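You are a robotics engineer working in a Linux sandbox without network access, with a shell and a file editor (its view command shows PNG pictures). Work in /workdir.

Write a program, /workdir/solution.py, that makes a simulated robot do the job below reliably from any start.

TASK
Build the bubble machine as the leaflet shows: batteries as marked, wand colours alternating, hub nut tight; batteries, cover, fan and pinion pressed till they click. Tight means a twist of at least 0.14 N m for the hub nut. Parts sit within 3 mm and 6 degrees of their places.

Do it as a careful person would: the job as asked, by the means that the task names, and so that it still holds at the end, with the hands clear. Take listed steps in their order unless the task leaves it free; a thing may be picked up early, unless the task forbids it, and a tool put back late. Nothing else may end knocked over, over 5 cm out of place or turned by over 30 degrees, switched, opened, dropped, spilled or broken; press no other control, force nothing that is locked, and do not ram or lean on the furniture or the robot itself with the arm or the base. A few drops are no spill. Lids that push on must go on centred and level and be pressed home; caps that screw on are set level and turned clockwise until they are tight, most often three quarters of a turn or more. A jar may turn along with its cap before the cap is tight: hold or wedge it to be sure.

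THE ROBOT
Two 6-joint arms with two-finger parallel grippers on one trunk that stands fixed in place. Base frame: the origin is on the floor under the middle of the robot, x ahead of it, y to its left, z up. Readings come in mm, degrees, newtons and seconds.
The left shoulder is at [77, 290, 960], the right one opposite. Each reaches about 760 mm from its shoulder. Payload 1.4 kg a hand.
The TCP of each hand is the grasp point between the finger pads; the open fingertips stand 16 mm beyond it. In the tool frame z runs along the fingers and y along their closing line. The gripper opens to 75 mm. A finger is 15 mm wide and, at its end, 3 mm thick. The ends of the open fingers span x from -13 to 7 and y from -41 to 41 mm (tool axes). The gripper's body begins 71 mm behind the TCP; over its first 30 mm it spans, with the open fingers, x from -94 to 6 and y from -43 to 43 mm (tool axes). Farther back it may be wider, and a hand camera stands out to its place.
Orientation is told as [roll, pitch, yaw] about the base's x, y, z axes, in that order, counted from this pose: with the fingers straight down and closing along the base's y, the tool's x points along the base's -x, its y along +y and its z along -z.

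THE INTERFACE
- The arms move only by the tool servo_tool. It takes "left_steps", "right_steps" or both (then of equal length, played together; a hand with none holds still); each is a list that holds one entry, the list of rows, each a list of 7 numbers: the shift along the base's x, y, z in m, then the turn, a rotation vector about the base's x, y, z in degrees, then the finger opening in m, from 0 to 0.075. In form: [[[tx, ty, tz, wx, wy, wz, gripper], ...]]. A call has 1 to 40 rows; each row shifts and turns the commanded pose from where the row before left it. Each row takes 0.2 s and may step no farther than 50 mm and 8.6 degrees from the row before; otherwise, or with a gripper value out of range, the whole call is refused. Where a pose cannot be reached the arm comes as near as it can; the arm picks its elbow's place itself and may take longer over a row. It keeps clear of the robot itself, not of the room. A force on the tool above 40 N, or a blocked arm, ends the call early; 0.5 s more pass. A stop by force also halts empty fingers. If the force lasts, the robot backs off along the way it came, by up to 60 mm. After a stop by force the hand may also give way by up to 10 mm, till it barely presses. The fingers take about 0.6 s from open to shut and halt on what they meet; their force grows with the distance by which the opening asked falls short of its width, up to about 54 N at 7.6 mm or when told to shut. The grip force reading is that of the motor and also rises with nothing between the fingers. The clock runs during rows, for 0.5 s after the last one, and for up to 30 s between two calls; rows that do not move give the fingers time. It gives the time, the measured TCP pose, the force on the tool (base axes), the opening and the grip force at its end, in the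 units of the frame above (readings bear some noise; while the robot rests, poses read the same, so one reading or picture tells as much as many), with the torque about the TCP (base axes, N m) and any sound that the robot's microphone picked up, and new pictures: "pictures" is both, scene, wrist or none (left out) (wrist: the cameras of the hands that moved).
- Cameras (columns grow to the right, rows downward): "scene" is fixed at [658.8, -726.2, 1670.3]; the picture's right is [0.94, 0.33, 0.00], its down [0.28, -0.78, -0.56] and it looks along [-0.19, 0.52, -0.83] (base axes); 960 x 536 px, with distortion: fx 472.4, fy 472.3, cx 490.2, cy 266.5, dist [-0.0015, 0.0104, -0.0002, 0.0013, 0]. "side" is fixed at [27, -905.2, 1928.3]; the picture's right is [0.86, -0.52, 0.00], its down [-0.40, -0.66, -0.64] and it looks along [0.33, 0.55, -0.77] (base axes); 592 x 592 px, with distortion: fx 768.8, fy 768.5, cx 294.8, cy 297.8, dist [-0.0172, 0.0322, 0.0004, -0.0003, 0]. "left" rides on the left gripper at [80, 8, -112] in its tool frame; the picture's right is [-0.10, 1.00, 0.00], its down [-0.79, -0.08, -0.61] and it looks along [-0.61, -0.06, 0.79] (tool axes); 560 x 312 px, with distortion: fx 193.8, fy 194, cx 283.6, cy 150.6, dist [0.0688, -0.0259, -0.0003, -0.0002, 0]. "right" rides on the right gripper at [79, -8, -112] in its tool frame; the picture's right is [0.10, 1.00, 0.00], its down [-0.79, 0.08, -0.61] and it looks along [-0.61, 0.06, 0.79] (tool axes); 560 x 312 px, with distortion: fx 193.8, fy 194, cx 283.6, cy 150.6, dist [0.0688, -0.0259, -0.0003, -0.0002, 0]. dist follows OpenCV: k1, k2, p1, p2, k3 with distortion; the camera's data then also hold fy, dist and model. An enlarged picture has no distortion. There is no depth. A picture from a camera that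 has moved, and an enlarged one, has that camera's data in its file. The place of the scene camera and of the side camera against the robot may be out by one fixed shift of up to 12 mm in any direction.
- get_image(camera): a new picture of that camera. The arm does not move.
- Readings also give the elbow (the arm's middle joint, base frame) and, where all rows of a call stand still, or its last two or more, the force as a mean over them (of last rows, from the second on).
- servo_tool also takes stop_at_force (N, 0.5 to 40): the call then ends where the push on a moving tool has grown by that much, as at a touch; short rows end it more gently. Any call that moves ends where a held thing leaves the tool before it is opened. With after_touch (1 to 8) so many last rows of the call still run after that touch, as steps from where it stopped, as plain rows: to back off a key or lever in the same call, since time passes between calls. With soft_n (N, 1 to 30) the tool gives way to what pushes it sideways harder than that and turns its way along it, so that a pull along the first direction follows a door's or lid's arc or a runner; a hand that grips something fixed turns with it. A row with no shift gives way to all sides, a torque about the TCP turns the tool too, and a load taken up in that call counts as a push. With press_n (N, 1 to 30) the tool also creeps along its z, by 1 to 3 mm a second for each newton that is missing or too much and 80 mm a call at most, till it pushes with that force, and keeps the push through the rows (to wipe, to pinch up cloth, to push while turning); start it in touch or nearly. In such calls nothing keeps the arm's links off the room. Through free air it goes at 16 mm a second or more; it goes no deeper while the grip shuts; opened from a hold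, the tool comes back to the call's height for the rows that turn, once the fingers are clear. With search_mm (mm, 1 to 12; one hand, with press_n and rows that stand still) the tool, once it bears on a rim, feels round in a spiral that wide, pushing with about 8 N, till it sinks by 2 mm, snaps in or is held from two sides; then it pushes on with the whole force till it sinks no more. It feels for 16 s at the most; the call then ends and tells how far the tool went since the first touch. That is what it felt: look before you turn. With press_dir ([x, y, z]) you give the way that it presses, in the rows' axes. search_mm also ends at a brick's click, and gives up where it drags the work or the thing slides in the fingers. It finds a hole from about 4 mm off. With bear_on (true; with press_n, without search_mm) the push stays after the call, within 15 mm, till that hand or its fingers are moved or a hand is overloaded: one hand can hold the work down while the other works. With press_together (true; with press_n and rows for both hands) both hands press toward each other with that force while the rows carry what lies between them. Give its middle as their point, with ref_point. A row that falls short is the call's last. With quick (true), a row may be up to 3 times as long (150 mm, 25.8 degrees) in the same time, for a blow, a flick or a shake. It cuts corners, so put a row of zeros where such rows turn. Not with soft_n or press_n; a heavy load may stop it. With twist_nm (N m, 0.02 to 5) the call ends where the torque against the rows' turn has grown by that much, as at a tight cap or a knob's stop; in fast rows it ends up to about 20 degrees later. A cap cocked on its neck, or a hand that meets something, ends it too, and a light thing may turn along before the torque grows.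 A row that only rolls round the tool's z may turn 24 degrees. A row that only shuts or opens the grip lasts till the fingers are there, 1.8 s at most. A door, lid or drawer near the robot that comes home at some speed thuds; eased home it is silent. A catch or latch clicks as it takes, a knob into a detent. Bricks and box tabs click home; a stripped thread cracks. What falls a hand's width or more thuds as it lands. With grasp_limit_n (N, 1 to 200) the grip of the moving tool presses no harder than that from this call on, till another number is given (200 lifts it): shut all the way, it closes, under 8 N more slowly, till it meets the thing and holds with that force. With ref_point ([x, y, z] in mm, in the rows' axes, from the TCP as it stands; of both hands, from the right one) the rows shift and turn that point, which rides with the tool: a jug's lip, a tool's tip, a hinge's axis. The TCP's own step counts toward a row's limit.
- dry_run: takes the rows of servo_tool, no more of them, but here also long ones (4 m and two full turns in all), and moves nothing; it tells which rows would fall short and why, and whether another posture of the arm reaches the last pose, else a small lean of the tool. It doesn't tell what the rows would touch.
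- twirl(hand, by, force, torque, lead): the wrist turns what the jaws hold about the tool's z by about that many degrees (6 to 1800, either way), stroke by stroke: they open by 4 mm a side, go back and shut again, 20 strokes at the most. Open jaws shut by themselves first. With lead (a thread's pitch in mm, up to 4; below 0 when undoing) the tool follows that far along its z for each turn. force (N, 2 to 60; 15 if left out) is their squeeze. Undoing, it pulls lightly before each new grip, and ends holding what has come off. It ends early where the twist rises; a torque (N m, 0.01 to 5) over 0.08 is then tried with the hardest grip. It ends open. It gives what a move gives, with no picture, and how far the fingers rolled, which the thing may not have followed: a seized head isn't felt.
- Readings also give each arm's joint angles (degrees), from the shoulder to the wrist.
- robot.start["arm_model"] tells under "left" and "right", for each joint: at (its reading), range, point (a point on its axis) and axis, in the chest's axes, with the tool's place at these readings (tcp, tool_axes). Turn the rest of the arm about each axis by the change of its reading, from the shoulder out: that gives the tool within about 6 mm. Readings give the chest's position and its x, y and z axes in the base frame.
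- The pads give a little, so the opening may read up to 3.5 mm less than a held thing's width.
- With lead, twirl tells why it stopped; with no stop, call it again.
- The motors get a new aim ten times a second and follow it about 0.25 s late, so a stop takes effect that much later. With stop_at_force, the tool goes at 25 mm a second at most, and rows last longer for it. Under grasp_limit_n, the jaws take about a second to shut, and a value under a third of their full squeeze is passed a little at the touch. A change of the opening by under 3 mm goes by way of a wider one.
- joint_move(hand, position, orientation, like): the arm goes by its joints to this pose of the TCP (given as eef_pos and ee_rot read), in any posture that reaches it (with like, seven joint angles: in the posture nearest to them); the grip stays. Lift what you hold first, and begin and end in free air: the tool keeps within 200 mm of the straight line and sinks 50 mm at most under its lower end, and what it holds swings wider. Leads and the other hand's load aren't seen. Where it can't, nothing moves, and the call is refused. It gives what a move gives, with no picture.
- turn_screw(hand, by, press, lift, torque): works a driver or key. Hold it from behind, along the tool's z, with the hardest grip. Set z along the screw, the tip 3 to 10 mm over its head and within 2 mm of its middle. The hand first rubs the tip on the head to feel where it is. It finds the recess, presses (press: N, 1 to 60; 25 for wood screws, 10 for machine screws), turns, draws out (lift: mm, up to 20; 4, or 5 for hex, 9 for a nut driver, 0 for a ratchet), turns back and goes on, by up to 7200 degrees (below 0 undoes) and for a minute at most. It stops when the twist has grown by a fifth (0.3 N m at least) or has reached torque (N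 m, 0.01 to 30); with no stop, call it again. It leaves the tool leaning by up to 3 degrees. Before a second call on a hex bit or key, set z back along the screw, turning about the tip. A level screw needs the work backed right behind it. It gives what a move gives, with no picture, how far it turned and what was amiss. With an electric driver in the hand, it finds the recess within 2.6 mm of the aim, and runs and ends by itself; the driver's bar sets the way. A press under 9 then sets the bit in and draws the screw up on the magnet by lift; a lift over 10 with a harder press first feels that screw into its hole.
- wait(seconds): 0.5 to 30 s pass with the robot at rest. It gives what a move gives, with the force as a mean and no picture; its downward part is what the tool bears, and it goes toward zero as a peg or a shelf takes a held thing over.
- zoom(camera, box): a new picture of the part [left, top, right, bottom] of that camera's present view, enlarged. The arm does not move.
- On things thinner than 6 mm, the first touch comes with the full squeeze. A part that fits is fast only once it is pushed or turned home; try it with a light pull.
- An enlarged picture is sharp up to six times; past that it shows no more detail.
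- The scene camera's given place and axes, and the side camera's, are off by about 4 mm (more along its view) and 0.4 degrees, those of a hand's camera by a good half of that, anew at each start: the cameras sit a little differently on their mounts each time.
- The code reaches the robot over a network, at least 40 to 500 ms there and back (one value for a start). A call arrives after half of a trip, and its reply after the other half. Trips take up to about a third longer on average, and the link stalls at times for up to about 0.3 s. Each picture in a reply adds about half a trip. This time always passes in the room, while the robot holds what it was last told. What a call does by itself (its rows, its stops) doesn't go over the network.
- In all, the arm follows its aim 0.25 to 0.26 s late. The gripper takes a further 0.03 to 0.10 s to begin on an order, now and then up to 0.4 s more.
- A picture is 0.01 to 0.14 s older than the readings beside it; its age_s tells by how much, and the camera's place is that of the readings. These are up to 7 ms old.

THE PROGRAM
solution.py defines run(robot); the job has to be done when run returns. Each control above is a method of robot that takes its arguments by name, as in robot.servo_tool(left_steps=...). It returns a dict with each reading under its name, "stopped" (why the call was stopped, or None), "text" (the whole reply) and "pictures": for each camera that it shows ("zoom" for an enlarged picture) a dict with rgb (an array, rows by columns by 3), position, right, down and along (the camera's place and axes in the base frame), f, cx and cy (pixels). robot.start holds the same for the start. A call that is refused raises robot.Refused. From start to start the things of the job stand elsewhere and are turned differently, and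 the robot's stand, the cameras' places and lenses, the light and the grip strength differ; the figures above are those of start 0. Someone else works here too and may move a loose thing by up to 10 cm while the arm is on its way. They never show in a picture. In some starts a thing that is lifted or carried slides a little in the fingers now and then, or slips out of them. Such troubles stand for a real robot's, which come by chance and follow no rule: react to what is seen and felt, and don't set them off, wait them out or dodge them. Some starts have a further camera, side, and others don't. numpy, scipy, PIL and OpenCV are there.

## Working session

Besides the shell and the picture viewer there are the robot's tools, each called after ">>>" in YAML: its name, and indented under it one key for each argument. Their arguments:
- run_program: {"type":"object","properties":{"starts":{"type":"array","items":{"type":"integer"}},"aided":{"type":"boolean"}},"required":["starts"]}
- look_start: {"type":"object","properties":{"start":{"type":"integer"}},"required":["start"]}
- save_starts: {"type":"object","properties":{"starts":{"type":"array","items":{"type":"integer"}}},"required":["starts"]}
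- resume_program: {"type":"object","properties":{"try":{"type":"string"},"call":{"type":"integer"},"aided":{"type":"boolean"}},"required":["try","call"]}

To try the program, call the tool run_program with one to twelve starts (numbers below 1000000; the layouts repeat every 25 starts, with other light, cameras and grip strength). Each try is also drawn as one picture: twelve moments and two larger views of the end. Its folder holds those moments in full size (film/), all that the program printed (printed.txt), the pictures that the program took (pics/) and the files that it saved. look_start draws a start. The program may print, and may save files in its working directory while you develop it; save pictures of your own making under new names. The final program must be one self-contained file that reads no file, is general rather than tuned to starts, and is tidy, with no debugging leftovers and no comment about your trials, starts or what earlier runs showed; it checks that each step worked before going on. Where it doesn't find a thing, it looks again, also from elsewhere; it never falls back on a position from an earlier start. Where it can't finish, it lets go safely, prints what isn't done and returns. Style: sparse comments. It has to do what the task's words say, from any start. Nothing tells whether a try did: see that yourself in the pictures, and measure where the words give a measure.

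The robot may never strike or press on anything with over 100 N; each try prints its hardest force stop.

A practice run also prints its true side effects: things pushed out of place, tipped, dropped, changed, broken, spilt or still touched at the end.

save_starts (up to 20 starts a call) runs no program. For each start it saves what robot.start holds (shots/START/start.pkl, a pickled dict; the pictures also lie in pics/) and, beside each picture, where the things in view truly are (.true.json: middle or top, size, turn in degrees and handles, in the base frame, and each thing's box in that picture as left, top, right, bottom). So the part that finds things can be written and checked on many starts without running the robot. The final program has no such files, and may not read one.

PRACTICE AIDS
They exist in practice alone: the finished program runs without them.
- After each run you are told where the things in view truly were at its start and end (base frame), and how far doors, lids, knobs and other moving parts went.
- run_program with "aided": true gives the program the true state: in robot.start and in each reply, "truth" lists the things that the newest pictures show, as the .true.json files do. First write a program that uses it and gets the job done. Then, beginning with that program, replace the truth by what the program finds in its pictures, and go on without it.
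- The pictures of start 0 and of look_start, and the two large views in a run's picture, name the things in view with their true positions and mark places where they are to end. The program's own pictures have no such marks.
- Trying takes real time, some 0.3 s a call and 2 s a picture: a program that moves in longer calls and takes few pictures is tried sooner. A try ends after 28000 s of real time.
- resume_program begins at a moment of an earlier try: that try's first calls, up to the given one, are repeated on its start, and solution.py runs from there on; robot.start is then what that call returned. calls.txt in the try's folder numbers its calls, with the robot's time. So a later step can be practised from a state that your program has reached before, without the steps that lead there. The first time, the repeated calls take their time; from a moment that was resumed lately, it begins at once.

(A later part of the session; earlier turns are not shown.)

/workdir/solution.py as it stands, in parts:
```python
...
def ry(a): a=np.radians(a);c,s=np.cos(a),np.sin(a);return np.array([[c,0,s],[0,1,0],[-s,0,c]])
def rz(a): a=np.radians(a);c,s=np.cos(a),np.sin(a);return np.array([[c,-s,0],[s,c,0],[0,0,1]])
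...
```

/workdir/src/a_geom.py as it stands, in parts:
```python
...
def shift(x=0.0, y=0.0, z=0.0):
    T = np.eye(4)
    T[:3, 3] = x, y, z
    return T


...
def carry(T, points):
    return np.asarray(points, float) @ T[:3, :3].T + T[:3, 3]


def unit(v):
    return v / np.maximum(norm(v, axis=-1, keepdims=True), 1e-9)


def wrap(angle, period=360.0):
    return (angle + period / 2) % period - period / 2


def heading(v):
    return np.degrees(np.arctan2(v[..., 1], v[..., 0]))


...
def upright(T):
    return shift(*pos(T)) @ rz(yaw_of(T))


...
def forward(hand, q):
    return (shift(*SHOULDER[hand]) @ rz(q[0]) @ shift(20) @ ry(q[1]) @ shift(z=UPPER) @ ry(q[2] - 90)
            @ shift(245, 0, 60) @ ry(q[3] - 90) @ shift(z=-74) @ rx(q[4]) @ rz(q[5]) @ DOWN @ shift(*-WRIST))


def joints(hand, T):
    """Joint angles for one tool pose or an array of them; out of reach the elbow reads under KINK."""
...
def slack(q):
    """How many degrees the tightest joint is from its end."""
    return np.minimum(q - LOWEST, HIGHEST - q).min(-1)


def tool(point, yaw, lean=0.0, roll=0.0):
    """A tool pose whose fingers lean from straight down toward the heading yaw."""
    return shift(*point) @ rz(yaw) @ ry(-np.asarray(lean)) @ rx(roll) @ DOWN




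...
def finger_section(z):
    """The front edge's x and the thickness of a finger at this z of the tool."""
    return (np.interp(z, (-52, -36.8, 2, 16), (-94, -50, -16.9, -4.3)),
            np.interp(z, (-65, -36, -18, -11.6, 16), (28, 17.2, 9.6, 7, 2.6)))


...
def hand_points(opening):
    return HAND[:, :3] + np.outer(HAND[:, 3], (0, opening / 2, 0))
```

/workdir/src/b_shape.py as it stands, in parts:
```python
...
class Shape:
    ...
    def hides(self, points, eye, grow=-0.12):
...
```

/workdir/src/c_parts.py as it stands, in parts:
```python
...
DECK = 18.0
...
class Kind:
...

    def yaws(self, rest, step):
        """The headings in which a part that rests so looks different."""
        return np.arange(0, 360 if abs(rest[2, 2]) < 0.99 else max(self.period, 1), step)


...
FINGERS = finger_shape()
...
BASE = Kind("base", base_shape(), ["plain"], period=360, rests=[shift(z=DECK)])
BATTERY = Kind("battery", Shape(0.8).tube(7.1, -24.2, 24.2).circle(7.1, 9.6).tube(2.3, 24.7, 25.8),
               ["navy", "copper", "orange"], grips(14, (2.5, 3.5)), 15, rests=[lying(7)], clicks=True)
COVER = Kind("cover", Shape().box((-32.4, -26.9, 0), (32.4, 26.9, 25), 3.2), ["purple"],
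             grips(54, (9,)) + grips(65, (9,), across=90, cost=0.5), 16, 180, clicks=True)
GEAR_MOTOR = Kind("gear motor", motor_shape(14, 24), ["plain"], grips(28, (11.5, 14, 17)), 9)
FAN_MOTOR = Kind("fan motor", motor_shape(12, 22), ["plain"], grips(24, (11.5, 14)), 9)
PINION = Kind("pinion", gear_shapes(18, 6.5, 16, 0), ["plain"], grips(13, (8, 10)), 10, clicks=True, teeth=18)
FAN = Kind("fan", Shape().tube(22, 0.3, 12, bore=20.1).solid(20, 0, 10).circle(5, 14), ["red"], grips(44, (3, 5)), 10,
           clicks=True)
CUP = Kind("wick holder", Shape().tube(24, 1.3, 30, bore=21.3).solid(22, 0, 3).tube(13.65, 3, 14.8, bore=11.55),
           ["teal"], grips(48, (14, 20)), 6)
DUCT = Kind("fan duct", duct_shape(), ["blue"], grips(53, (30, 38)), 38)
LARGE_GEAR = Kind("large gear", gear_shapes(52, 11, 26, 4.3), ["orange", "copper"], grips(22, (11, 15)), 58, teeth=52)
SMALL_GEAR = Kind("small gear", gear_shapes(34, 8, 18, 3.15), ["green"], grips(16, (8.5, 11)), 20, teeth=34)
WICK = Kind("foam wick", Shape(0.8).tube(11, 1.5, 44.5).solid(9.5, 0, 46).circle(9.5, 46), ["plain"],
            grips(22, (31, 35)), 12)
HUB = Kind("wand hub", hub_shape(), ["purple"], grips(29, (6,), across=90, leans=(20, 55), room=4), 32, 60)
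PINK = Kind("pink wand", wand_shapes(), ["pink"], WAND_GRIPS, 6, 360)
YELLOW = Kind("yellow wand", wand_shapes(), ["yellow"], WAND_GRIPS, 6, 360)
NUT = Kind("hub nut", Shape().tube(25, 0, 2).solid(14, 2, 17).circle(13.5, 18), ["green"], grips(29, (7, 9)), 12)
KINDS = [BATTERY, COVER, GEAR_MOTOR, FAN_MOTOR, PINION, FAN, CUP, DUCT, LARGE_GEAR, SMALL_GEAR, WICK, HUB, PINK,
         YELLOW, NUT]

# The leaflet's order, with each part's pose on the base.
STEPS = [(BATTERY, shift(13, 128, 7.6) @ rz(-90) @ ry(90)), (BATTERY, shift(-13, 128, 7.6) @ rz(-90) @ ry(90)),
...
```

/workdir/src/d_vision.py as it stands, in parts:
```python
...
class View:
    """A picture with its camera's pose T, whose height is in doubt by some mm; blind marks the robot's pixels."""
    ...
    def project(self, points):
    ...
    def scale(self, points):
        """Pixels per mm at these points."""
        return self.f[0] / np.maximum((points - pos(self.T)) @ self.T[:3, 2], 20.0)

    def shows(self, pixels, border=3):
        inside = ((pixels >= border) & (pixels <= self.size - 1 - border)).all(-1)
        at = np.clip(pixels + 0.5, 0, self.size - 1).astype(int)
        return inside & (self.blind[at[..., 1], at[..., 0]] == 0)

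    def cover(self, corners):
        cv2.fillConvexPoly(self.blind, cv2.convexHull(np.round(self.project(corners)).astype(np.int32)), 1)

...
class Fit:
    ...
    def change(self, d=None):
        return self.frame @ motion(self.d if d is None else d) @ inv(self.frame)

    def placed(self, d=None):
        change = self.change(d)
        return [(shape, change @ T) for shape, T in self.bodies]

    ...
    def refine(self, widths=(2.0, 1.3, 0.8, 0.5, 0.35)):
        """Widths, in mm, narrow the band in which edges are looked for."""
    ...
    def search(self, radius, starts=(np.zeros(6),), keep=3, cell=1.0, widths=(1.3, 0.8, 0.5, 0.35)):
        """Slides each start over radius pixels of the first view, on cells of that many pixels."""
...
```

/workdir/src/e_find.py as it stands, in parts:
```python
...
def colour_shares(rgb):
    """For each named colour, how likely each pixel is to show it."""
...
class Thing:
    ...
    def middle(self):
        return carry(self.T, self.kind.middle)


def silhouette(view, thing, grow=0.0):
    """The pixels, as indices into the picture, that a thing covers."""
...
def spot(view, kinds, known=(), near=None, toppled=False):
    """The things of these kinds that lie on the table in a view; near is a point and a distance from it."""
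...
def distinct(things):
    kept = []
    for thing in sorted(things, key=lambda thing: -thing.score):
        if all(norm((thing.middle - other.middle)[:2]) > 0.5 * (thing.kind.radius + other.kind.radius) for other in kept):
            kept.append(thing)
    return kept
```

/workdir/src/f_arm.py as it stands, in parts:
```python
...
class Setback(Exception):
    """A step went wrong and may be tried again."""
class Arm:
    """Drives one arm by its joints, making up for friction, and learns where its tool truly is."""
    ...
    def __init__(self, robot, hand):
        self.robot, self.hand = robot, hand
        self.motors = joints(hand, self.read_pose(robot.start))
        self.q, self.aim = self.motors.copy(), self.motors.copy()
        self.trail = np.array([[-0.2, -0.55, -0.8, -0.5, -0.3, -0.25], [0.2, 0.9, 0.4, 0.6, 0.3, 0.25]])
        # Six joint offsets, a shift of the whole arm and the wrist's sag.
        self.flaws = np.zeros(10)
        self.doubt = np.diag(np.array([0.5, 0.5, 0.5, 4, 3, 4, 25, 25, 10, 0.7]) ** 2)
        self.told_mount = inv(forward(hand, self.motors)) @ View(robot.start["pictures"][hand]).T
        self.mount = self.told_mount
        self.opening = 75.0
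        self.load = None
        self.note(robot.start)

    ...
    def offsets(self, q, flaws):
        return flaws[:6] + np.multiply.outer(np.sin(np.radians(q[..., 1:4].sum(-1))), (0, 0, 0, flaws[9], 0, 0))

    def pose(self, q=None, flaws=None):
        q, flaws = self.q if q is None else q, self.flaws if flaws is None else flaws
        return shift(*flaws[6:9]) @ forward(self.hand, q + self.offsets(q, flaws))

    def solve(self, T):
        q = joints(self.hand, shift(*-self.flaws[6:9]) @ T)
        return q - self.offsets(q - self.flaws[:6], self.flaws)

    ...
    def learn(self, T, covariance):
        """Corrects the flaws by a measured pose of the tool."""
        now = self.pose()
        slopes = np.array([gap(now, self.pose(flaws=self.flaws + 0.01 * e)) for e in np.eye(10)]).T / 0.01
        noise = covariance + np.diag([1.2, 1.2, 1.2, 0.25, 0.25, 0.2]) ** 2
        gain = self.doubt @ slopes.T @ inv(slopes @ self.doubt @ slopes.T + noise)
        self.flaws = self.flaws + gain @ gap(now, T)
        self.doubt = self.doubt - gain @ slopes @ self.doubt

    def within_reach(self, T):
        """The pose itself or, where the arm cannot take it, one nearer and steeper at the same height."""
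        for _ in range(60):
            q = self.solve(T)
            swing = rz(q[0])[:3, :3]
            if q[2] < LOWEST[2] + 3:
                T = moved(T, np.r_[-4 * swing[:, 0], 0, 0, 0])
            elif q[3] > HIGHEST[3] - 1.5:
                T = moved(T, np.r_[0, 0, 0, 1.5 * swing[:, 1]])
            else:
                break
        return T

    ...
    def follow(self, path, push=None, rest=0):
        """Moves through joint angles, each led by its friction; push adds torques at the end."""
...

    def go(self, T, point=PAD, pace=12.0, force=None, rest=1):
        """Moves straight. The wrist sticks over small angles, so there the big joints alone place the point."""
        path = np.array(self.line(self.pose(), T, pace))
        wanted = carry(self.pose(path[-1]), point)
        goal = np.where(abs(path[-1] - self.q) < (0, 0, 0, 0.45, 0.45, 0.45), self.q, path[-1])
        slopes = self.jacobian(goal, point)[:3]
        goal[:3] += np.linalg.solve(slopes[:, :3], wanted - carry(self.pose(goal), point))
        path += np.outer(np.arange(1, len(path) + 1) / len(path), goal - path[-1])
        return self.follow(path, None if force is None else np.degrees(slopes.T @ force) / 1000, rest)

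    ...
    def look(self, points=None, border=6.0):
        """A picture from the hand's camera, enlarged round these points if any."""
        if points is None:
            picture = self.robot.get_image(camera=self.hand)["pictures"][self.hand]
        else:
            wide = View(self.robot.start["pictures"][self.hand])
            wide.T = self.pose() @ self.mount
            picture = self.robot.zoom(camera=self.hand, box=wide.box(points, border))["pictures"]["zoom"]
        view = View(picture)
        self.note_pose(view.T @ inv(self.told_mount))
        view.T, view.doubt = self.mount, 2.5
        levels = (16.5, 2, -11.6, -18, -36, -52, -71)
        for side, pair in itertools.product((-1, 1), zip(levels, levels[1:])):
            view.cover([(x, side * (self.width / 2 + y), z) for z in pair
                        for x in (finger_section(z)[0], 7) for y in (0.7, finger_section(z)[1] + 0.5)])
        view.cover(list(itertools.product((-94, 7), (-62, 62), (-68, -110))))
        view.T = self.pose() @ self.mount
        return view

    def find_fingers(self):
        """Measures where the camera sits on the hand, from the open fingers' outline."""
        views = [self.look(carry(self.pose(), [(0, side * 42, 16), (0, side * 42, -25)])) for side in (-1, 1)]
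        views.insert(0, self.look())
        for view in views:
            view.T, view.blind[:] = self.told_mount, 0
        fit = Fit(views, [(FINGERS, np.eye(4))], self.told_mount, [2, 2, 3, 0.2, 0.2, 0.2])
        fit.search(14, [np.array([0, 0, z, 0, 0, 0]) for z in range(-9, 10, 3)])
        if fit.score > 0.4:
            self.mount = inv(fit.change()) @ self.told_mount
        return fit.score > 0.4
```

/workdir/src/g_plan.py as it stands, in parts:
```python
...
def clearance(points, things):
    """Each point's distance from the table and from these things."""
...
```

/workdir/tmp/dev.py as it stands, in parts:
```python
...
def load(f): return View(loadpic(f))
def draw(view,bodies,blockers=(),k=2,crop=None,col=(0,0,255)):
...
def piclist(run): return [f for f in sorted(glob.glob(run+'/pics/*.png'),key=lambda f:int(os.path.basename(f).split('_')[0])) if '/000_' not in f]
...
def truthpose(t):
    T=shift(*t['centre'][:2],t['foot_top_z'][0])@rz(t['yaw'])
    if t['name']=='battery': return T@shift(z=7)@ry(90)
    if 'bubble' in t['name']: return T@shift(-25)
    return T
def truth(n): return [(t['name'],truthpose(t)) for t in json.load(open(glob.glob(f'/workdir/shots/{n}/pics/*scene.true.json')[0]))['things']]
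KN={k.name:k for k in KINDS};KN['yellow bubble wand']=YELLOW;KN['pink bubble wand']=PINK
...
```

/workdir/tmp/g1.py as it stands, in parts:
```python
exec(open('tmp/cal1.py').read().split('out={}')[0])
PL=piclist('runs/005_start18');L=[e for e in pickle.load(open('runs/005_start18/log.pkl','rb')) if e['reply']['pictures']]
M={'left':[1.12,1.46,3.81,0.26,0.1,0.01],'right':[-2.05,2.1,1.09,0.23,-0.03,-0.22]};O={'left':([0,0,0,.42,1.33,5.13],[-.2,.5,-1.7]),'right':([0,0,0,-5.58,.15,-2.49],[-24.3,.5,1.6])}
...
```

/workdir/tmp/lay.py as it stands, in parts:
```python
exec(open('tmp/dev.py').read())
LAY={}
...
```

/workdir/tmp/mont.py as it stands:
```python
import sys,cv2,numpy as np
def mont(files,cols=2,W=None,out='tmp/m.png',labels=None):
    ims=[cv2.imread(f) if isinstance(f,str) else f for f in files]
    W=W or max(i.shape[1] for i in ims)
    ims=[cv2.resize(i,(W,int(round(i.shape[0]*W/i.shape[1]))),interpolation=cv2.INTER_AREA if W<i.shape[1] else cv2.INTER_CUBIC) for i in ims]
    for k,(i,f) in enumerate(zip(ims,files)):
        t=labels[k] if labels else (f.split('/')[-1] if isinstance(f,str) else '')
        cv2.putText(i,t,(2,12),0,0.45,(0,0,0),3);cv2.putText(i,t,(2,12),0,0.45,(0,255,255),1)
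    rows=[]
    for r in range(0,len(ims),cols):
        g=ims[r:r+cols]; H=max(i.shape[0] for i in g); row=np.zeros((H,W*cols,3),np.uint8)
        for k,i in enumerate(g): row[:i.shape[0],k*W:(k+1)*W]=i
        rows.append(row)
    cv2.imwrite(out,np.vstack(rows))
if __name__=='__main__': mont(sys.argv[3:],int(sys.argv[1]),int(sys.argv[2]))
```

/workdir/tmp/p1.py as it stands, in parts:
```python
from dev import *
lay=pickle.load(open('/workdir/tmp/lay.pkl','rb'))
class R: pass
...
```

```bash
cd /workdir && python - <<'E'
import re
s=open('tmp/dev.py').read()
s=s.replace("if t['name']=='battery': return T@shift(z=7)@ry(90)","if t['name']=='battery': return shift(*t['centre'])@rz(t['yaw'])@ry(90)")
open('tmp/dev.py','w').write(s)
import pickle
L=pickle.load(open('tmp/lay.pkl','rb'))
for n,(B,it) in L.items():
    for k,T in it:
        if k=='battery': T[2,3]=747
pickle.dump(L,open('tmp/lay.pkl','wb'))

s=open('src/f_arm.py').read()
s=s.replace("""        self.opening = 75.0
        self.load = None
""","""        self.nudge = np.eye(4)
        self.opening = 75.0
        self.load = None
""")
s=s.replace("return shift(*flaws[6:9]) @ forward(self.hand, q + self.offsets(q, flaws))","return self.nudge @ shift(*flaws[6:9]) @ forward(self.hand, q + self.offsets(q, flaws))")
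s=s.replace("q = joints(self.hand, shift(*-self.flaws[6:9]) @ T)","q = joints(self.hand, shift(*-self.flaws[6:9]) @ inv(self.nudge) @ T)")
s=s.replace('''        """Corrects the flaws by a measured pose of the tool."""
''','''        """Corrects the flaws by a measured pose of the tool."""
        self.nudge = np.eye(4)
''')
s=s.replace('''    def within_reach(self, T):''','''    def assume(self, T):
        """Takes a measured pose for true, as long as the tool stays about here."""
        self.nudge = T @ inv(self.pose()) @ self.nudge

    def held(self):
        return Thing(self.load.kind, self.pose() @ self.load.T)

    def bones(self, q=None):
        """Points along the middle of the arm's links, of the hand and of its camera."""
        q = self.q if q is None else q
        shoulder = shift(*SHOULDER[self.hand] + self.flaws[6:9]) @ rz(q[0])
        elbow = shoulder @ shift(20) @ ry(q[1]) @ shift(z=UPPER)
        hand = carry(self.pose(q), [WRIST, (75, 0, -120), (-65, 0, -90), (0, 0, -20)])
        chain = np.array([pos(shoulder), pos(elbow), pos(elbow @ ry(q[2] - 90) @ shift(245, 0, 60)), *hand])
        return np.linspace(chain[:-1], chain[1:], 5, axis=1)

    def facing(self, point, yaw, lean, distance):
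        """The tool's pose in which its camera looks straight at a point."""
        T = tool(point, yaw, lean)
        return shift(*point - carry(T @ self.mount, (0, 0, distance))) @ T

    def within_reach(self, T):''')
s=s.replace('''    def go(self, T,''','''    def glide(self, path):
        """The same way, cut into rows that start and end gently."""
        poses = [self.pose(q) for q in path]
        steps = np.array([gap(a, b) for a, b in zip(poses, poses[1:])])
        rows = np.r_[0, np.cumsum(np.maximum(norm(steps[:, :3], axis=1) / 30, norm(steps[:, 3:], axis=1) / 5))]
        marks = rows[-1] * np.sin(np.linspace(0, np.pi / 2, int(rows[-1] + min(rows[-1], 2)) + 2)[1:]) ** 2
        return list(np.array([np.interp(marks, rows, angles) for angles in np.transpose(path)]).T)

    def go(self, T,''')
a=s.index("        view.T, view.doubt = self.mount, 2.5"); b=s.index("    def find_fingers")
s=s[:a]+'''        view.T, view.doubt = self.pose() @ self.mount, 2.5
        self.mask_hand(view)
        return view

    def mask_hand(self, view):
        levels = (16.5, 2, -11.6, -18, -36, -52, -71)
        for side, pair in itertools.product((-1, 1), zip(levels, levels[1:])):
            view.cover(carry(self.pose(), [(x, side * (self.width / 2 + y), z) for z in pair
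                                           for x in (finger_section(z)[0], 7) for y in (0.7, finger_section(z)[1] + 0.5)]))
        view.cover(carry(self.pose(), list(itertools.product((-94, 7), (-62, 62), (-68, -110)))))

    def mask_arm(self, view):
        ball = 55 * unit(np.array(list(itertools.product((-1, 0, 1), repeat=3))))
        for bone in self.bones():
            view.cover(np.vstack([bone[0] + ball, bone[-1] + ball]))

'''+s[b:]
open('src/f_arm.py','w').write(s)

s=open('src/c_parts.py').read()
a=s.index("# The leaflet's order")
s=s[:a]+'''# The leaflet's order: each part, what it goes on and its pose on that.
STEPS = [*[(BATTERY, BASE, shift(x, 128, 7.6) @ rz(-90) @ ry(90)) for x in (13, -13)],
         (COVER, BASE, shift(0, 128) @ rz(90)), (GEAR_MOTOR, BASE, shift(49.45, 25.2)), (FAN_MOTOR, BASE, shift(0, -62)),
         (PINION, GEAR_MOTOR, shift(z=26)), (FAN, FAN_MOTOR, shift(z=24)), (CUP, BASE, shift(0, 62)),
         (DUCT, BASE, shift(0, -62)), (LARGE_GEAR, BASE, shift(z=26)), (SMALL_GEAR, BASE, shift(43, 0, 26)),
         (WICK, CUP, shift(z=3)), (HUB, BASE, shift(z=52) @ rz(90)),
         *[((PINK, YELLOW)[k % 2], HUB, rz(60 * k) @ shift(21, 0, 4)) for k in (5, 4, 0, 3, 1, 2)],
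         (NUT, BASE, shift(z=72))]
'''
s=s.replace('''    def yaws(self, rest, step):''','''    def nearest(self, T, other):
        """Of the poses that look like T, the one turned most like other."""
        M = inv(T) @ other
        angle = np.degrees(np.arctan2(M[1, 0] - M[0, 1], M[0, 0] + M[1, 1]))
        return T @ rz(angle - wrap(angle, self.period) if self.period else angle)

    def yaws(self, rest, step):''')
open('src/c_parts.py','w').write(s)
E
cat > src/h_bench.py <<'E'


# ---------------------------------------------------------------- the work bench

PARKS = ({"left": ((220, 480, 990), 40), "right": ((220, -480, 990), -40)},
         {"left": ((230, 240, 1000), -15), "right": ((190, -130, 1000), 50)})


class Bench:
    """Keeps track of what stands where, and brings the arms from place to place."""

    def __init__(self, robot):
        self.robot = robot
        self.arms = [Arm(robot, hand) for hand in HANDS]
        self.cameras = {name: View(picture) for name, picture in robot.start["pictures"].items() if name not in HANDS}
        self.registered = set()
        self.fitted, self.loose = [], []

    @property
    def things(self):
        return self.fitted + self.loose

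    def other(self, arm):
        return self.arms[arm is self.arms[0]]

    def apart(self, arm, path):
        """How near an arm comes to the other one along these joint angles."""
        there = self.other(arm).bones().reshape(-1, 1, 3)
        return min(norm(arm.bones(q).reshape(-1, 3) - there, axis=2).min() for q in path)

    def room(self, arm, T):
        """The gap that the hand and its load keep from the table and from all on it."""
        points = hand_points(max(arm.width, arm.opening))[::3]
        if arm.load:
            points = np.vstack([points, carry(arm.load.T, arm.load.kind.points)])
        points = carry(T, points)
        return min(clearance(points, self.things).min(), points[:, 2].min() - TABLE - 42)

    def travel(self, arm, goal):
        """Up, across and down."""
        start = arm.pose()
        for height in np.arange(min(start[2, 3], goal[2, 3], 985), 1000, 15):
            over = [shift(z=max(height - T[2, 3], 0)) @ T for T in (start, arm.nudge @ goal)]
            ends = [arm.solve(arm.within_reach(T)) for T in over]
            across = list(np.linspace(*ends, int(abs(ends[1] - ends[0]).max() / 2.5) + 2))
            if all(self.room(arm, arm.pose(q)) > 16 for q in across):
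                break
        legs = [[arm.q] + arm.line(start, over[0], 8), across, across[-1:] + arm.line(over[1], arm.nudge @ goal, 8)]
        if self.apart(arm, sum(legs, [])) < 125:
            self.park(self.other(arm))
        path = [q for leg in legs if abs(leg[-1] - leg[0]).max() > 0.05 for q in arm.glide(leg)]
        arm.nudge = np.eye(4)
        arm.follow(path, rest=1)

    def park(self, arm, parks=PARKS[0]):
        goal = tool(*parks[arm.hand])
        if norm(pos(goal) - pos(arm.pose())) > 30:
            self.travel(arm, goal)

    def locate(self, arm, views, things, doubt=(2.0, 0.5), radius=0):
        """Measures where a hand is among these things, and puts its views right."""
        frame = shift(*pos(arm.pose()))
        blockers = [each.held().body for each in self.arms if each.load]
        fit = Fit(views, [thing.body for thing in things], frame, np.repeat(doubt, 3), blockers)
        fit = fit.search(radius, keep=2) if radius else fit.refine((1.0, 0.6, 0.35))
        log("locate", fit, arm.hand)  #D
        if fit.score > 0.2:
            arm.assume(inv(fit.change()) @ arm.pose())
            for view in views:
                view.T = inv(fit.change()) @ view.T
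        return fit

    def calibrate(self, arm):
        """Learns an arm's flaws by looking at the base from several sides."""
        base = self.fitted[0]
        radial = heading(base.middle - SHOULDER[arm.hand])
        side = np.sign(SHOULDER[arm.hand][1])
        good = 0
        for yaw, lean, distance in ((0, 10, 290), (35, 15, 240), (-30, 10, 240), (0, 30, 260), (15, 0, 260), (-15, 20, 250)):
            self.travel(arm, arm.facing(base.middle, radial + side * yaw, lean, distance + 40 * (good == 0)))
            view = arm.look()
            fit = Fit([view], [base.body], shift(*pos(arm.pose())), [20, 20, 15, 5, 5, 5])
            turns = itertools.product((-4, 0, 4), repeat=3) if good < 2 else [(0, 0, 0)]
            fit.search(45 if good < 2 else 15, [np.r_[0, 0, 0, w] for w in turns], 5, widths=(4, 3, 2, 1.3, 0.8, 0.5))
            log("calibrate", fit, arm.hand)  #D
            if fit.score < 0.3:
                continue
            arm.assume(inv(fit.change()) @ arm.pose())
            view.T = inv(fit.change()) @ view.T
            fit = self.locate(arm, [arm.look(base.middle[None], 70), view], [base], (5, 2))
            if fit.score > 0.35:
                arm.learn(arm.pose(), 4 * inv(fit.information))
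                good += 1
            if good == 4:
                return
        if good < 2:
            raise Setback(f"the {arm.hand} hand's camera does not find the base")

    def watch(self, worker, thing):
        """Brings the other hand's camera to where it sees a thing from the side; None if there is no such place."""
        arm = self.other(worker)
        sight = unit(pos(worker.pose() @ worker.mount) - thing.middle)
        points = carry(thing.T, thing.kind.points[::4])

        def cost(T):
            q, eye = arm.solve(T), pos(T @ arm.mount)
            ahead = unit(carry(inv(T @ arm.mount), thing.middle))
            if slack(q) < 6 or abs(ahead[0]) > 0.17 or ahead[2] < 0.95 or self.apart(arm, [q]) < 140:
                return np.inf
            hidden = np.any([each.kind.shape.hides(carry(inv(each.T), points), carry(inv(each.T), eye))
                             for each in self.fitted], 0)
            return 2 * (unit(eye - thing.middle) @ sight) ** 2 + norm(eye - thing.middle) / 300 + 2 * hidden.mean()

        poses = [arm.facing(thing.middle, *how) for how in itertools.product(range(-120, 121, 15), (8, 22), (290, 340, 400))]
        costs = [cost(T) for T in poses]
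        now = cost(arm.pose())
        for k in np.argsort(costs):
            if costs[k] + 0.4 >= now:
                break
            if self.room(arm, poses[k]) > 20 and self.apart(arm, np.linspace(arm.q, arm.solve(poses[k]), 12)[1:]) > 135:
                self.travel(arm, poses[k])
                return arm
        return arm if now < np.inf else None

    def overlook(self, camera, box):
        view = View(self.robot.zoom(camera=camera, box=box)["pictures"]["zoom"])
        view.T, view.doubt = self.cameras[camera].T, 0.0
        for arm in self.arms:
            arm.mask_arm(view)
        return view

    def register(self, camera):
        """Finds the base in a fixed camera's picture, and by it the camera's true place."""
        wide = View(self.robot.get_image(camera=camera)["pictures"][camera])
        for arm in self.arms:
            arm.mask_arm(wide)
        for guess in self.fitted[:1] or spot(wide, [BASE])[:3]:
            base = Thing(BASE, shift(z=TABLE + DECK - guess.T[2, 3]) @ upright(guess.T))
            view = self.overlook(camera, wide.box(carry(base.T, BASE.points), 30))
            fit = Fit([view], [base.body], view.T, [8, 8, 12, 0.6, 0.6, 0.6]).search(
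                35 * view.scale(base.middle), cell=2.0, widths=(3, 2, 1.3, 0.8, 0.5, 0.35))
            log("register", fit, camera)  #D
            if fit.score > 0.3:
                self.cameras[camera].T = inv(fit.change()) @ view.T
                self.registered.add(camera)
                self.fitted = self.fitted or [base]
                return

    def missing(self, sure=0.3):
        """The kinds of which fewer have been found than the kit has."""
        found = collections.Counter(thing.kind for thing in self.things if thing.score > sure)
        return list(collections.Counter(step[0] for step in STEPS) - found)

    def review(self, view, near=None, toppled=False):
        """Forgets the things that a view shows to be gone, and adds those that were missing."""
        shares = colour_shares(view.rgb)
        for thing in list(self.loose):
            points, eye = carry(thing.T, thing.kind.points[::3]), pos(view.T)
            seen = view.shows(view.project(points)) & ((points - eye) @ view.T[:3, 2] > 25)
            for other in self.things:
                if other is not thing and seen.any():
                    seen &= ~other.kind.shape.hides(carry(inv(other.T), points), carry(inv(other.T), eye))
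            if seen.mean() > 0.9 and thing.kind.radius * view.scale(thing.middle) > 12:
                inside = silhouette(view, thing)
                if sum(shares[name][inside] for name in thing.kind.colours).mean() < 0.2:
                    log("gone", None, thing.kind.name)  #D
                    self.loose.remove(thing)
        sure = [thing for thing in self.things if thing.score > 0.3]
        found = [thing for thing in spot(view, self.missing(), sure, near, toppled) if thing.score > 0.16]
        wanted = collections.Counter(step[0] for step in STEPS) - collections.Counter(each.kind for each in self.fitted)
        things = [each for each in self.loose if each in sure] + distinct([each for each in self.loose if each not in sure] + found)
        self.loose = [each for kind, n in wanted.items() for each in [thing for thing in things if thing.kind is kind][:n]]

    def scan(self, camera, toppled):
        """Looks over the table through a fixed camera, tile by tile."""
        wide = self.cameras[camera]
        grid = np.array(list(itertools.product(range(220, 821, 30), range(-750, 751, 30), [TABLE])))
        grid = grid[np.min([norm((grid - SHOULDER[hand])[:, :2], axis=1) for hand in HANDS], 0) < 790]
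        grid = grid[wide.shows(wide.project(grid), 12)]
        grid = grid[norm(grid - self.fitted[0].middle, axis=1).argsort()]
        pixels = wide.project(grid)
        size = wide.size * min(wide.scale(grid[0]) / 1.3, 0.9)
        covers = (abs(pixels[:, None] - pixels) < size / 2 - 35 * wide.scale(grid)[:, None]).all(2)
        left = np.linspace(1, 0.1, len(grid)) ** 2
        while (covers @ left).any() and self.missing():
            best = (covers @ left).argmax()
            left[covers[best]] = 0
            corner = np.clip(pixels[best] - size / 2, 0, wide.size - size)
            self.review(self.overlook(camera, [int(n) for n in np.r_[corner, corner + size]]), toppled=toppled)

    def survey(self, toppled=False):
        """Looks for the base and for all parts that are missing."""
        for parks in PARKS:
            for arm in self.arms:
                self.park(arm, parks)
            for camera in self.cameras:
                if camera not in self.registered:
                    self.register(camera)
                if camera in self.registered:
                    self.scan(camera, toppled)
                if not self.missing():
                    return
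E
cat > src/z_dev.py <<'E'


# ---- dev only
import pickle, time, traceback, sys, base64, zlib
np.set_printoptions(precision=2, suppress=True, linewidth=200)
DEV = dict(n=0, t=0.0, fits=[], calls=[], out=None, states={}, b=None)
SHAPE_NAMES = {id(FINGERS): ("fingers", 0)}
for _k in KINDS + [BASE]:
    SHAPE_NAMES[id(_k.detail)] = (_k.name, 1)
    SHAPE_NAMES[id(_k.shape)] = (_k.name, 0)


def log(tag, fit=None, *words):
    line = f"[{DEV['n']} {DEV['t']:.0f}s] {tag} " + " ".join(f"{w:.2f}" if isinstance(w, float) else str(w) for w in words)
    if fit is not None:
        line += f" #{len(DEV['fits'])} score {fit.score:.2f} n{fit.count} d{fit.d} sd{np.sqrt(np.diag(inv(fit.information)))}"
        DEV["fits"].append(dict(tag=tag, n=DEV["n"], views=[(v.id, v.T.copy(), cv2.imencode(".png", v.blind)[1]) for v in fit.views],
                                bodies=[(SHAPE_NAMES[id(s)], T) for s, T in fit.bodies],
                                blockers=[(SHAPE_NAMES[id(s)], T) for s, T in fit.blockers],
                                frame=fit.frame, prior=fit.prior, d=fit.d, score=fit.score))
    if DEV["out"]:
        DEV["out"].write(line + "\n")
        DEV["out"].flush()


_view_init = View.__init__


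def _view(self, picture):
    _view_init(self, picture)
    self.id = picture.get("id")


View.__init__ = _view


class Spy:
    def __init__(self, robot):
        self.robot, self.start, self.Refused = robot, robot.start, robot.Refused

    def __getattr__(self, name):
        def call(**k):
            r = getattr(self.robot, name)(**k)
            DEV["n"] += 1
            DEV["t"] = r.get("t", DEV["t"])
            for c, p in (r.get("pictures") or {}).items():
                p["id"] = DEV["n"]
            DEV["calls"].append((DEV["n"], name, k, {a: b for a, b in r.items() if a != "pictures"}))
            odd = [l for l in r["text"].split("\n") if not l.startswith(("t:", "left_", "right_", "chest", "left joints", "right joints"))]
            if odd and name not in ("zoom", "get_image"):
                log("SAID", None, " | ".join(odd))
            return r
        return call


def snapshot(b):
    pack = lambda t: t and (t.kind.name, t.T, t.score)
    return pickle.dumps(dict(
        fitted=[pack(t) for t in b.fitted], loose=[pack(t) for t in b.loose], cams={c: v.T for c, v in b.cameras.items()},
        rest={k: v for k, v in b.__dict__.items() if k in ("registered", "area")},
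        arms=[{**{k: v for k, v in a.__dict__.items() if k != "robot"}, "load": pack(a.load)} for a in b.arms]))


def checkpoint(b):
    DEV["states"][DEV["n"]] = snapshot(b)


def restore(b, data):
    s = pickle.loads(data)
    kinds = {k.name: k for k in KINDS + [BASE]}
    unpack = lambda t: t and Thing(kinds[t[0]], t[1], t[2])
    b.fitted, b.loose = [unpack(t) for t in s["fitted"]], [unpack(t) for t in s["loose"]]
    for c, T in s["cams"].items():
        b.cameras[c].T = T
    b.__dict__.update(s["rest"])
    for a, d in zip(b.arms, s["arms"]):
        a.__dict__.update({**d, "load": unpack(d["load"])})


_run = globals().get("run")


def run(robot):
    DEV["out"] = open("log.txt", "w")
    t0 = time.time()
    try:
        globals().get("experiment", _run)(Spy(robot))
    except Exception:
        print(traceback.format_exc()[-700:])
        log(traceback.format_exc())
    finally:
        print(f"calls {DEV['n']} sim {DEV['t']:.0f} wall {time.time() - t0:.0f} cpu {time.process_time():.0f}")
        pickle.dump({k: DEV[k] for k in ("fits", "calls", "states")}, open("log.pkl", "wb"))
E
cat > mk.sh <<'E'
#!/bin/bash
# usage: mk.sh [experiment file]
cd /workdir; cat src/[a-z]_*.py $1 > solution.py; python -c "import solution" 
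E
chmod +x mk.sh
cat > exp/e7.py <<'E'
def experiment(robot):
    b=Bench(robot)
    b.survey()
    log('missing',None,[k.name for k in b.missing()],[(t.kind.name,round(float(t.score),2)) for t in b.loose])
    print([k.name for k in b.missing()],DEV['n'],DEV['t'])
    for a in b.arms:
        base=b.fitted[0]
        b.travel(a,a.facing(base.middle,heading(base.middle-SHOULDER[a.hand]),10,330))
        log('fingers',None,a.find_fingers(),gap(a.told_mount,a.mount))
        b.calibrate(a); log('flaws',None,a.flaws)
    checkpoint(b)
E
./mk.sh exp/e7.py
```

```text
(no output)
```

>>> run_program:
  starts: [0,12,18]

```text
start 0: the program ran to its end; ended at 107 s after 71 calls; force stops 0; side effects: none; picture: runs/009_start0/film.png
truly, at the start (base frame, mm): fan motor middle [538.0, 308.0, 757.0], turned 26.0 degrees; gear motor middle [400.0, 407.0, 758.0], turned -33.0 degrees; fan duct middle [698.0, 410.0, 765.0], turned 31.0 degrees; small gear middle [353.0, 261.0, 749.0], turned -116.0 degrees; large gear middle [658.0, 140.0, 753.0], turned 170.0 degrees; wick holder middle [657.0, -325.0, 755.0], turned -137.0 degrees; foam wick middle [632.0, -85.0, 763.0], turned -7.0 degrees; wand hub middle [535.0, -542.0, 745.0], turned 106.0 degrees; yellow bubble wand middle [352.0, -217.0, 748.0], turned 166.0 degrees; pink bubble wand middle [464.0, -425.0, 748.0], turned -90.0 degrees; yellow bubble wand middle [546.0, -245.0, 748.0], turned 48.0 degrees; pink bubble wand middle [373.0, -486.0, 748.0], turned -25.0 degrees; yellow bubble wand middle [454.0, -323.0, 748.0], turned 82.0 degrees; pink bubble wand middle [710.0, -434.0, 748.0], turned -80.0 degrees; battery middle [455.0, 203.0, 747.0], turned -90.0 degrees; battery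 middle [373.0, 176.0, 747.0], turned -111.0 degrees
truly, at the end (base frame, mm): fan motor middle [538.0, 308.0, 757.0], turned 26.0 degrees; gear motor middle [400.0, 407.0, 758.0], turned -33.0 degrees; fan duct middle [698.0, 410.0, 765.0], turned 31.0 degrees; small gear middle [353.0, 261.0, 749.0], turned -116.0 degrees; large gear middle [658.0, 140.0, 753.0], turned 170.0 degrees; wick holder middle [657.0, -325.0, 755.0], turned -137.0 degrees; foam wick middle [632.0, -85.0, 763.0], turned -7.0 degrees; wand hub middle [535.0, -542.0, 745.0], turned 106.0 degrees; yellow bubble wand middle [352.0, -217.0, 748.0], turned 166.0 degrees; pink bubble wand middle [464.0, -425.0, 748.0], turned -90.0 degrees; yellow bubble wand middle [546.0, -245.0, 748.0], turned 48.0 degrees; pink bubble wand middle [373.0, -486.0, 748.0], turned -25.0 degrees; yellow bubble wand middle [454.0, -323.0, 748.0], turned 82.0 degrees; pink bubble wand middle [710.0, -434.0, 748.0], turned -80.0 degrees; battery middle [455.0, 203.0, 747.0], turned -90.0 degrees; battery middle [373.0, 176.0, 747.0], turned -111.0 degrees
[] 38 38.6
calls 71 sim 106 wall 142 cpu 19

start 12: the program ran to its end; ended at 78 s after 59 calls; force stops 0; side effects: none; picture: runs/009_start12/film.png
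truly, at the start (base frame, mm): fan motor middle [461.0, 230.0, 757.0], turned -144.0 degrees; gear motor middle [559.0, 344.0, 758.0], turned -30.0 degrees; fan duct middle [697.0, -23.0, 765.0], turned 174.0 degrees; small gear middle [468.0, 438.0, 749.0], turned -70.0 degrees; large gear middle [545.0, 437.0, 753.0], turned 15.0 degrees; wick holder middle [354.0, -127.0, 755.0], turned -38.0 degrees; foam wick middle [538.0, -295.0, 763.0], turned 94.0 degrees; wand hub middle [681.0, -135.0, 745.0], turned 85.0 degrees; yellow bubble wand middle [352.0, -240.0, 748.0], turned 61.0 degrees; pink bubble wand middle [333.0, -419.0, 748.0], turned -81.0 degrees; yellow bubble wand middle [542.0, -464.0, 748.0], turned 107.0 degrees; pink bubble wand middle [396.0, -339.0, 748.0], turned 19.0 degrees; yellow bubble wand middle [734.0, -453.0, 748.0], turned 123.0 degrees; pink bubble wand middle [483.0, -582.0, 748.0], turned -69.0 degrees; battery middle [327.0, 73.0, 747.0], turned -110.0 degrees; battery middle [422.0, 165.0, 747.0], turned -114.0 degrees
truly, at the end (base frame, mm): fan motor middle [461.0, 230.0, 757.0], turned -144.0 degrees; gear motor middle [559.0, 344.0, 758.0], turned -30.0 degrees; fan duct middle [697.0, -23.0, 765.0], turned 174.0 degrees; small gear middle [468.0, 438.0, 749.0], turned -70.0 degrees; large gear middle [545.0, 437.0, 753.0], turned 15.0 degrees; wick holder middle [354.0, -127.0, 755.0], turned -38.0 degrees; foam wick middle [538.0, -295.0, 763.0], turned 94.0 degrees; wand hub middle [681.0, -135.0, 745.0], turned 85.0 degrees; yellow bubble wand middle [352.0, -240.0, 748.0], turned 61.0 degrees; pink bubble wand middle [333.0, -419.0, 748.0], turned -81.0 degrees; yellow bubble wand middle [542.0, -464.0,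 748.0], turned 107.0 degrees; pink bubble wand middle [396.0, -339.0, 748.0], turned 19.0 degrees; yellow bubble wand middle [734.0, -453.0, 748.0], turned 123.0 degrees; pink bubble wand middle [483.0, -582.0, 748.0], turned -69.0 degrees; battery middle [327.0, 73.0, 747.0], turned -110.0 degrees; battery middle [422.0, 165.0, 747.0], turned -114.0 degrees
[] 26 34.2
calls 59 sim 77 wall 109 cpu 14

start 18: the program ran to its end; ended at 66 s after 53 calls; force stops 0; side effects: none; picture: runs/009_start18/film.png
truly, at the start (base frame, mm): fan motor middle [340.0, 289.0, 757.0], turned -110.0 degrees; gear motor middle [358.0, -70.0, 758.0], turned -85.0 degrees; fan duct middle [451.0, 230.0, 765.0], turned 174.0 degrees; small gear middle [521.0, 347.0, 749.0], turned -59.0 degrees; large gear middle [359.0, 218.0, 753.0], turned 56.0 degrees; wick holder middle [540.0, -298.0, 755.0], turned -62.0 degrees; foam wick middle [535.0, -550.0, 763.0], turned 42.0 degrees; wand hub middle [772.0, -461.0, 745.0], turned 167.0 degrees; yellow bubble wand middle [377.0, -547.0, 748.0], turned -87.0 degrees; pink bubble wand middle [444.0, -396.0, 748.0], turned -36.0 degrees; yellow bubble wand middle [386.0, -303.0, 748.0], turned -93.0 degrees; pink bubble wand middle [605.0, -498.0, 748.0], turned 60.0 degrees; yellow bubble wand middle [366.0, -473.0, 748.0], turned 165.0 degrees; pink bubble wand middle [543.0, -398.0, 748.0], turned 58.0 degrees; battery middle [394.0, 21.0, 747.0], turned -104.0 degrees; battery middle [328.0, 53.0, 747.0], turned -55.0 degrees
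truly, at the end (base frame, mm): fan motor middle [340.0, 289.0, 757.0], turned -110.0 degrees; gear motor middle [358.0, -70.0, 758.0], turned -85.0 degrees; fan duct middle [451.0, 230.0, 765.0], turned 174.0 degrees; small gear middle [521.0, 347.0, 749.0], turned -59.0 degrees; large gear middle [359.0, 218.0, 753.0], turned 56.0 degrees; wick holder middle [540.0, -298.0, 755.0], turned -62.0 degrees; foam wick middle [535.0, -550.0, 763.0], turned 42.0 degrees; wand hub middle [772.0, -461.0, 745.0], turned 167.0 degrees; yellow bubble wand middle [377.0, -547.0, 748.0], turned -87.0 degrees; pink bubble wand middle [444.0, -396.0, 748.0], turned -36.0 degrees; yellow bubble wand middle [386.0, -303.0, 748.0], turned -93.0 degrees; pink bubble wand middle [605.0, -498.0, 748.0], turned 60.0 degrees; yellow bubble wand middle [366.0, -473.0, 748.0], turned 165.0 degrees; pink bubble wand middle [543.0, -398.0, 748.0], turned 58.0 degrees; battery middle [394.0, 21.0, 747.0], turned -104.0 degrees; battery middle [328.0, 53.0, 747.0], turned -55.0 degrees
[] 20 7.1
calls 53 sim 65 wall 97 cpu 15
```

```bash
cd /workdir; cut -c1-420 runs/009_start0/log.txt | grep -v locate; grep -h -E "missing|flaws|gone" runs/009_start12/log.txt runs/009_start18/log.txt | cut -c1-520; ls runs/009_start0/pics | grep png | head -14 | tr '\n' ' '; head -12 runs/009_start0/calls.txt | tr '\n' ';'
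cat >> tmp/dev.py <<'E'
KN['base']=BASE
def log(*a): pass
class Run:
    def __init__(s,name):
        s.dir=glob.glob(f'/workdir/runs/{name}')[0]; s.L=pickle.load(open(s.dir+'/log.pkl','rb'))
    def pic(s,n): return load([f for f in glob.glob(f'{s.dir}/pics/{n:03d}_*.png')][0])
    def shape(s,k): return FINGERS if k[0]=='fingers' else (KN[k[0]].detail if k[1] else KN[k[0]].shape)
    def fit(s,i):
        r=s.L['fits'][i]; V=[]
        for n,T,b in r['views']:
            v=s.pic(n); v.T=T; v.blind=cv2.imdecode(b,0); V.append(v)
        f=Fit(V,[(s.shape(k),T) for k,T in r['bodies']],r['frame'],np.ones(6),[(s.shape(k),T) for k,T in r['blockers']]); f.prior=r['prior']; f.d=r['d']; f.score=r['score']; return f
    def show(s,i,**k):
        f=s.fit(i); out=[draw(v,f.placed(),f.blockers,**k) for v in f.views]
        for im in out: cv2.putText(im,str(i),(5,im.shape[0]//12),0,im.shape[0]/400,(255,255,255),max(1,im.shape[0]//250))
        return out
    def state(s,n=None): return pickle.loads(s.L['states'][n or max(s.L['states'])])
E
cd tmp; cat mont.py; python - <<'E'
from dev import *
for n in (0,12,18):
    R=Run(f'009_start{n}'); s=R.state(); tr=truth(n); e=[]
    for k,T,sc in s['loose']:
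        c=[pos(T)-pos(U) for kk,U in tr if KN[kk].name==k]
        if c: e.append(min(c,key=norm))
    e=np.array(e); print(n,pos(s['fitted'][0][1]),e.mean(0),e.std(0),abs(e-e.mean(0)).max(0))
E
```

```text
[4 7s] register scene #0 score 0.66 n2330 d[-3.82 -0.41  0.38 -0.02  0.21 -0.17] sd[0.79 0.77 0.47 0.04 0.04 0.03]
[12 7s] register side #1 score 0.68 n2373 d[ 4.6   3.01  1.09  0.23 -0.56 -0.01] sd[0.91 1.26 0.63 0.05 0.03 0.03]
[38 39s] missing [] [('battery', 0.49), ('battery', 0.49), ('cover', 0.62), ('gear motor', 0.39), ('fan motor', 0.31), ('pinion', 0.36), ('fan', 0.53), ('wick holder', 0.72), ('fan duct', 0.51), ('large gear', 0.59), ('small gear', 0.54), ('foam wick', 0.48), ('wand hub', 0.67), ('yellow wand', 0.65), ('yellow wand', 0.58), ('yellow wand', 0.63), ('pink wand', 0.63), ('pink wand', 0.6), ('pink wand', 0.58), ('hub nut
[42 55s] fingers True [ 0.86  0.31  0.15 -0.14 -0.08  0.1 ]
[44 58s] calibrate left #2 score 0.44 n733 d[-16.52  -4.9   -0.41  -0.64   0.04   1.71] sd[0.61 0.6  0.9  0.17 0.25 0.12]
[47 64s] calibrate left #4 score 0.50 n929 d[-0.47 -2.53  1.26  0.05 -0.38  0.18] sd[0.23 0.35 0.26 0.1  0.15 0.09]
[50 70s] calibrate left #6 score 0.46 n1050 d[-0.31  1.1  -0.56 -0.07  0.06 -0.05] sd[0.27 0.16 0.27 0.09 0.16 0.06]
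[53 75s] calibrate left #8 score 0.50 n851 d[-0.73 -0.98 -0.46 -0.16 -0.19  0.2 ] sd[0.22 0.22 0.37 0.09 0.14 0.1 ]
[54 75s] flaws [-0.04  0.11  0.05 -0.29  0.32 -1.97 15.07  4.61 -1.45  0.26]
[58 80s] fingers True [-2.31 -3.57  2.3   0.   -0.21  0.05]
[60 84s] calibrate right #10 score 0.46 n687 d[-16.12  -3.48   2.46   1.01   0.96  -2.63] sd[0.58 0.65 0.9  0.17 0.26 0.12]
[64 94s] calibrate right #12 score 0.51 n923 d[-0.84  0.58 -0.16  0.03 -0.41 -0.06] sd[0.22 0.32 0.27 0.09 0.14 0.09]
[67 101s] calibrate right #14 score 0.54 n966 d[-0.76 -0.05 -0.86  0.02 -0.03 -0.02] sd[0.22 0.15 0.24 0.08 0.13 0.06]
[70 106s] calibrate right #16 score 0.54 n760 d[ 0.92  0.6  -0.34  0.19 -0.02 -0.24] sd[0.22 0.25 0.37 0.08 0.13 0.11]
[71 106s] flaws [-0.13  0.04  0.12 -0.46 -0.79  3.1  13.09  8.29 -1.54  0.28]
[26 34s] missing [] [('battery', 0.35), ('battery', 0.33), ('cover', 0.66), ('gear motor', 0.55), ('fan motor', 0.47), ('pinion', 0.34), ('fan', 0.64), ('wick holder', 0.38), ('fan duct', 0.52), ('large gear', 0.56), ('small gear', 0.44), ('foam wick', 0.45), ('wand hub', 0.72), ('yellow wand', 0.61), ('yellow wand', 0.7), ('yellow wand', 0.62), ('pink wand', 0.58), ('pink wand', 0.57), ('pink wand', 0.53), ('hub nut', 0.53)]
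[42 54s] flaws [-0.06  0.09  0.22 -1.5   0.96 -0.86  0.51 -3.05  0.55  0.31]
[59 77s] flaws [ 0.08 -0.05  0.14  0.42 -1.85  3.61  6.21  4.08 -1.97  0.45]
[20 7s] missing [] [('battery', 0.51), ('battery', 0.41), ('cover', 0.68), ('gear motor', 0.37), ('fan motor', 0.39), ('pinion', 0.34), ('fan', 0.53), ('wick holder', 0.7), ('fan duct', 0.54), ('large gear', 0.65), ('small gear', 0.56), ('foam wick', 0.55), ('wand hub', 0.72), ('yellow wand', 0.64), ('yellow wand', 0.62), ('yellow wand', 0.62), ('pink wand', 0.65), ('pink wand', 0.63), ('pink wand', 0.62), ('hub nut', 0.68)]
[36 40s] flaws [ 0.13  0.21  0.14 -0.28  1.68  5.3  -1.49 -7.11 -0.54  0.28]
[53 65s] flaws [ -0.44   0.1   -0.07  -5.53   0.28  -1.61 -22.06  -5.49   0.72   0.01]
000_left.png 000_right.png 000_scene.png 000_side.png 004_scene.png 005_zoom.png 006_zoom.png 007_zoom.png 008_zoom.png 010_zoom.png 011_zoom.png 012_zoom.png 013_side.png 014_zoom.png 1 4.2 s servo_tool;2 7.4 s servo_tool;3 7.8 s get_image;4 9.0 s zoom;5 10.0 s zoom;6 12.8 s zoom;7 15.0 s zoom;8 16.3 s zoom;9 17.4 s zoom;10 18.4 s zoom;11 19.2 s get_image;12 19.8 s zoom;import sys,cv2,numpy as np
def mont(files,cols=2,W=None,out='tmp/m.png',labels=None):
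    ims=[cv2.imread(f) if isinstance(f,str) else f for f in files]
    W=W or max(i.shape[1] for i in ims)
    ims=[cv2.resize(i,(W,int(round(i.shape[0]*W/i.shape[1]))),interpolation=cv2.INTER_AREA if W<i.shape[1] else cv2.INTER_CUBIC) for i in ims]
    for k,(i,f) in enumerate(zip(ims,files)):
        t=labels[k] if labels else (f.split('/')[-1] if isinstance(f,str) else '')
        cv2.putText(i,t,(2,12),0,0.45,(0,0,0),3);cv2.putText(i,t,(2,12),0,0.45,(0,255,255),1)
    rows=[]
    for r in range(0,len(ims),cols):
        g=ims[r:r+cols]; H=max(i.shape[0] for i in g); row=np.zeros((H,W*cols,3),np.uint8)
        for k,i in enumerate(g): row[:i.shape[0],k*W:(k+1)*W]=i
        rows.append(row)
    cv2.imwrite(out,np.vstack(rows))
if __name__=='__main__': mont(sys.argv[3:],int(sys.argv[1]),int(sys.argv[2]))
0 [526.96 -74.77 758.  ] [18.91  3.48 -0.  ] [6.9  2.8  0.01] [26.22 10.14  0.04]
12 [517.13 -81.16 758.  ] [ 7.46 -1.22  0.  ] [1.04 1.07 0.02] [3.47 3.53 0.06]
18 [ 513.72 -136.22  758.  ] [ 3.81 -7.89 -0.02] [2.12 1.05 0.04] [3.65 2.8  0.13]
```

```bash
cd /workdir && sed -i "s#out='tmp/m.png'#out='/workdir/tmp/m.png'#" tmp/mont.py && python - <<'E'
s=open('tmp/dev.py').read()
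s=s.replace("""    def pic(s,n): return load([f for f in glob.glob(f'{s.dir}/pics/{n:03d}_*.png')][0])""","""        s.files=dict(zip([c[0] for c in s.L['calls'] if c[1] in('zoom','get_image')],piclist(s.dir)))
    def pic(s,n): return load(s.files[n])""")
open('tmp/dev.py','w').write(s)
E
cd tmp; python - <<'E'
from dev import *
R=Run('009_start0'); s=R.state(); tr=truth(0)
for k,T,sc in s['loose']:
    c=[pos(T)-pos(U) for kk,U in tr if KN[kk].name==k]
    if c and norm(min(c,key=norm)-[17,3,0])>5: print(k,sc,min(c,key=norm),pos(T))
print([(c[0],c[2].get('camera')) for c in R.L['calls'][:38]])
ims=[]
for n in (5,6,7,8,9,10,13,14,15):
    v=R.pic(n); v.T=s['cams']['scene' if n<11 else 'side']; ims.append(draw(v,[(KN[k].shape,T) for k,T,_ in s['loose']],k=1))
mont(ims,3,560)
E
```

```text
yellow wand 0.6468866315738485 [45.13 -6.66 -0.01] [ 574.4  -270.24  739.99]
[(1, None), (2, None), (3, 'scene'), (4, 'scene'), (5, 'scene'), (6, 'scene'), (7, 'scene'), (8, 'scene'), (9, 'scene'), (10, 'scene'), (11, 'side'), (12, 'side'), (13, 'side'), (14, 'side'), (15, 'side'), (16, 'side'), (17, 'side'), (18, 'side'), (19, 'side'), (20, 'side'), (21, 'side'), (22, 'side'), (23, None), (24, None), (25, 'scene'), (26, 'scene'), (27, 'scene'), (28, 'scene'), (29, 'scene'), (30, 'scene'), (31, 'side'), (32, 'side'), (33, 'side'), (34, 'side'), (35, 'side'), (36, 'side'), (37, 'side'), (38, 'side')]
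```

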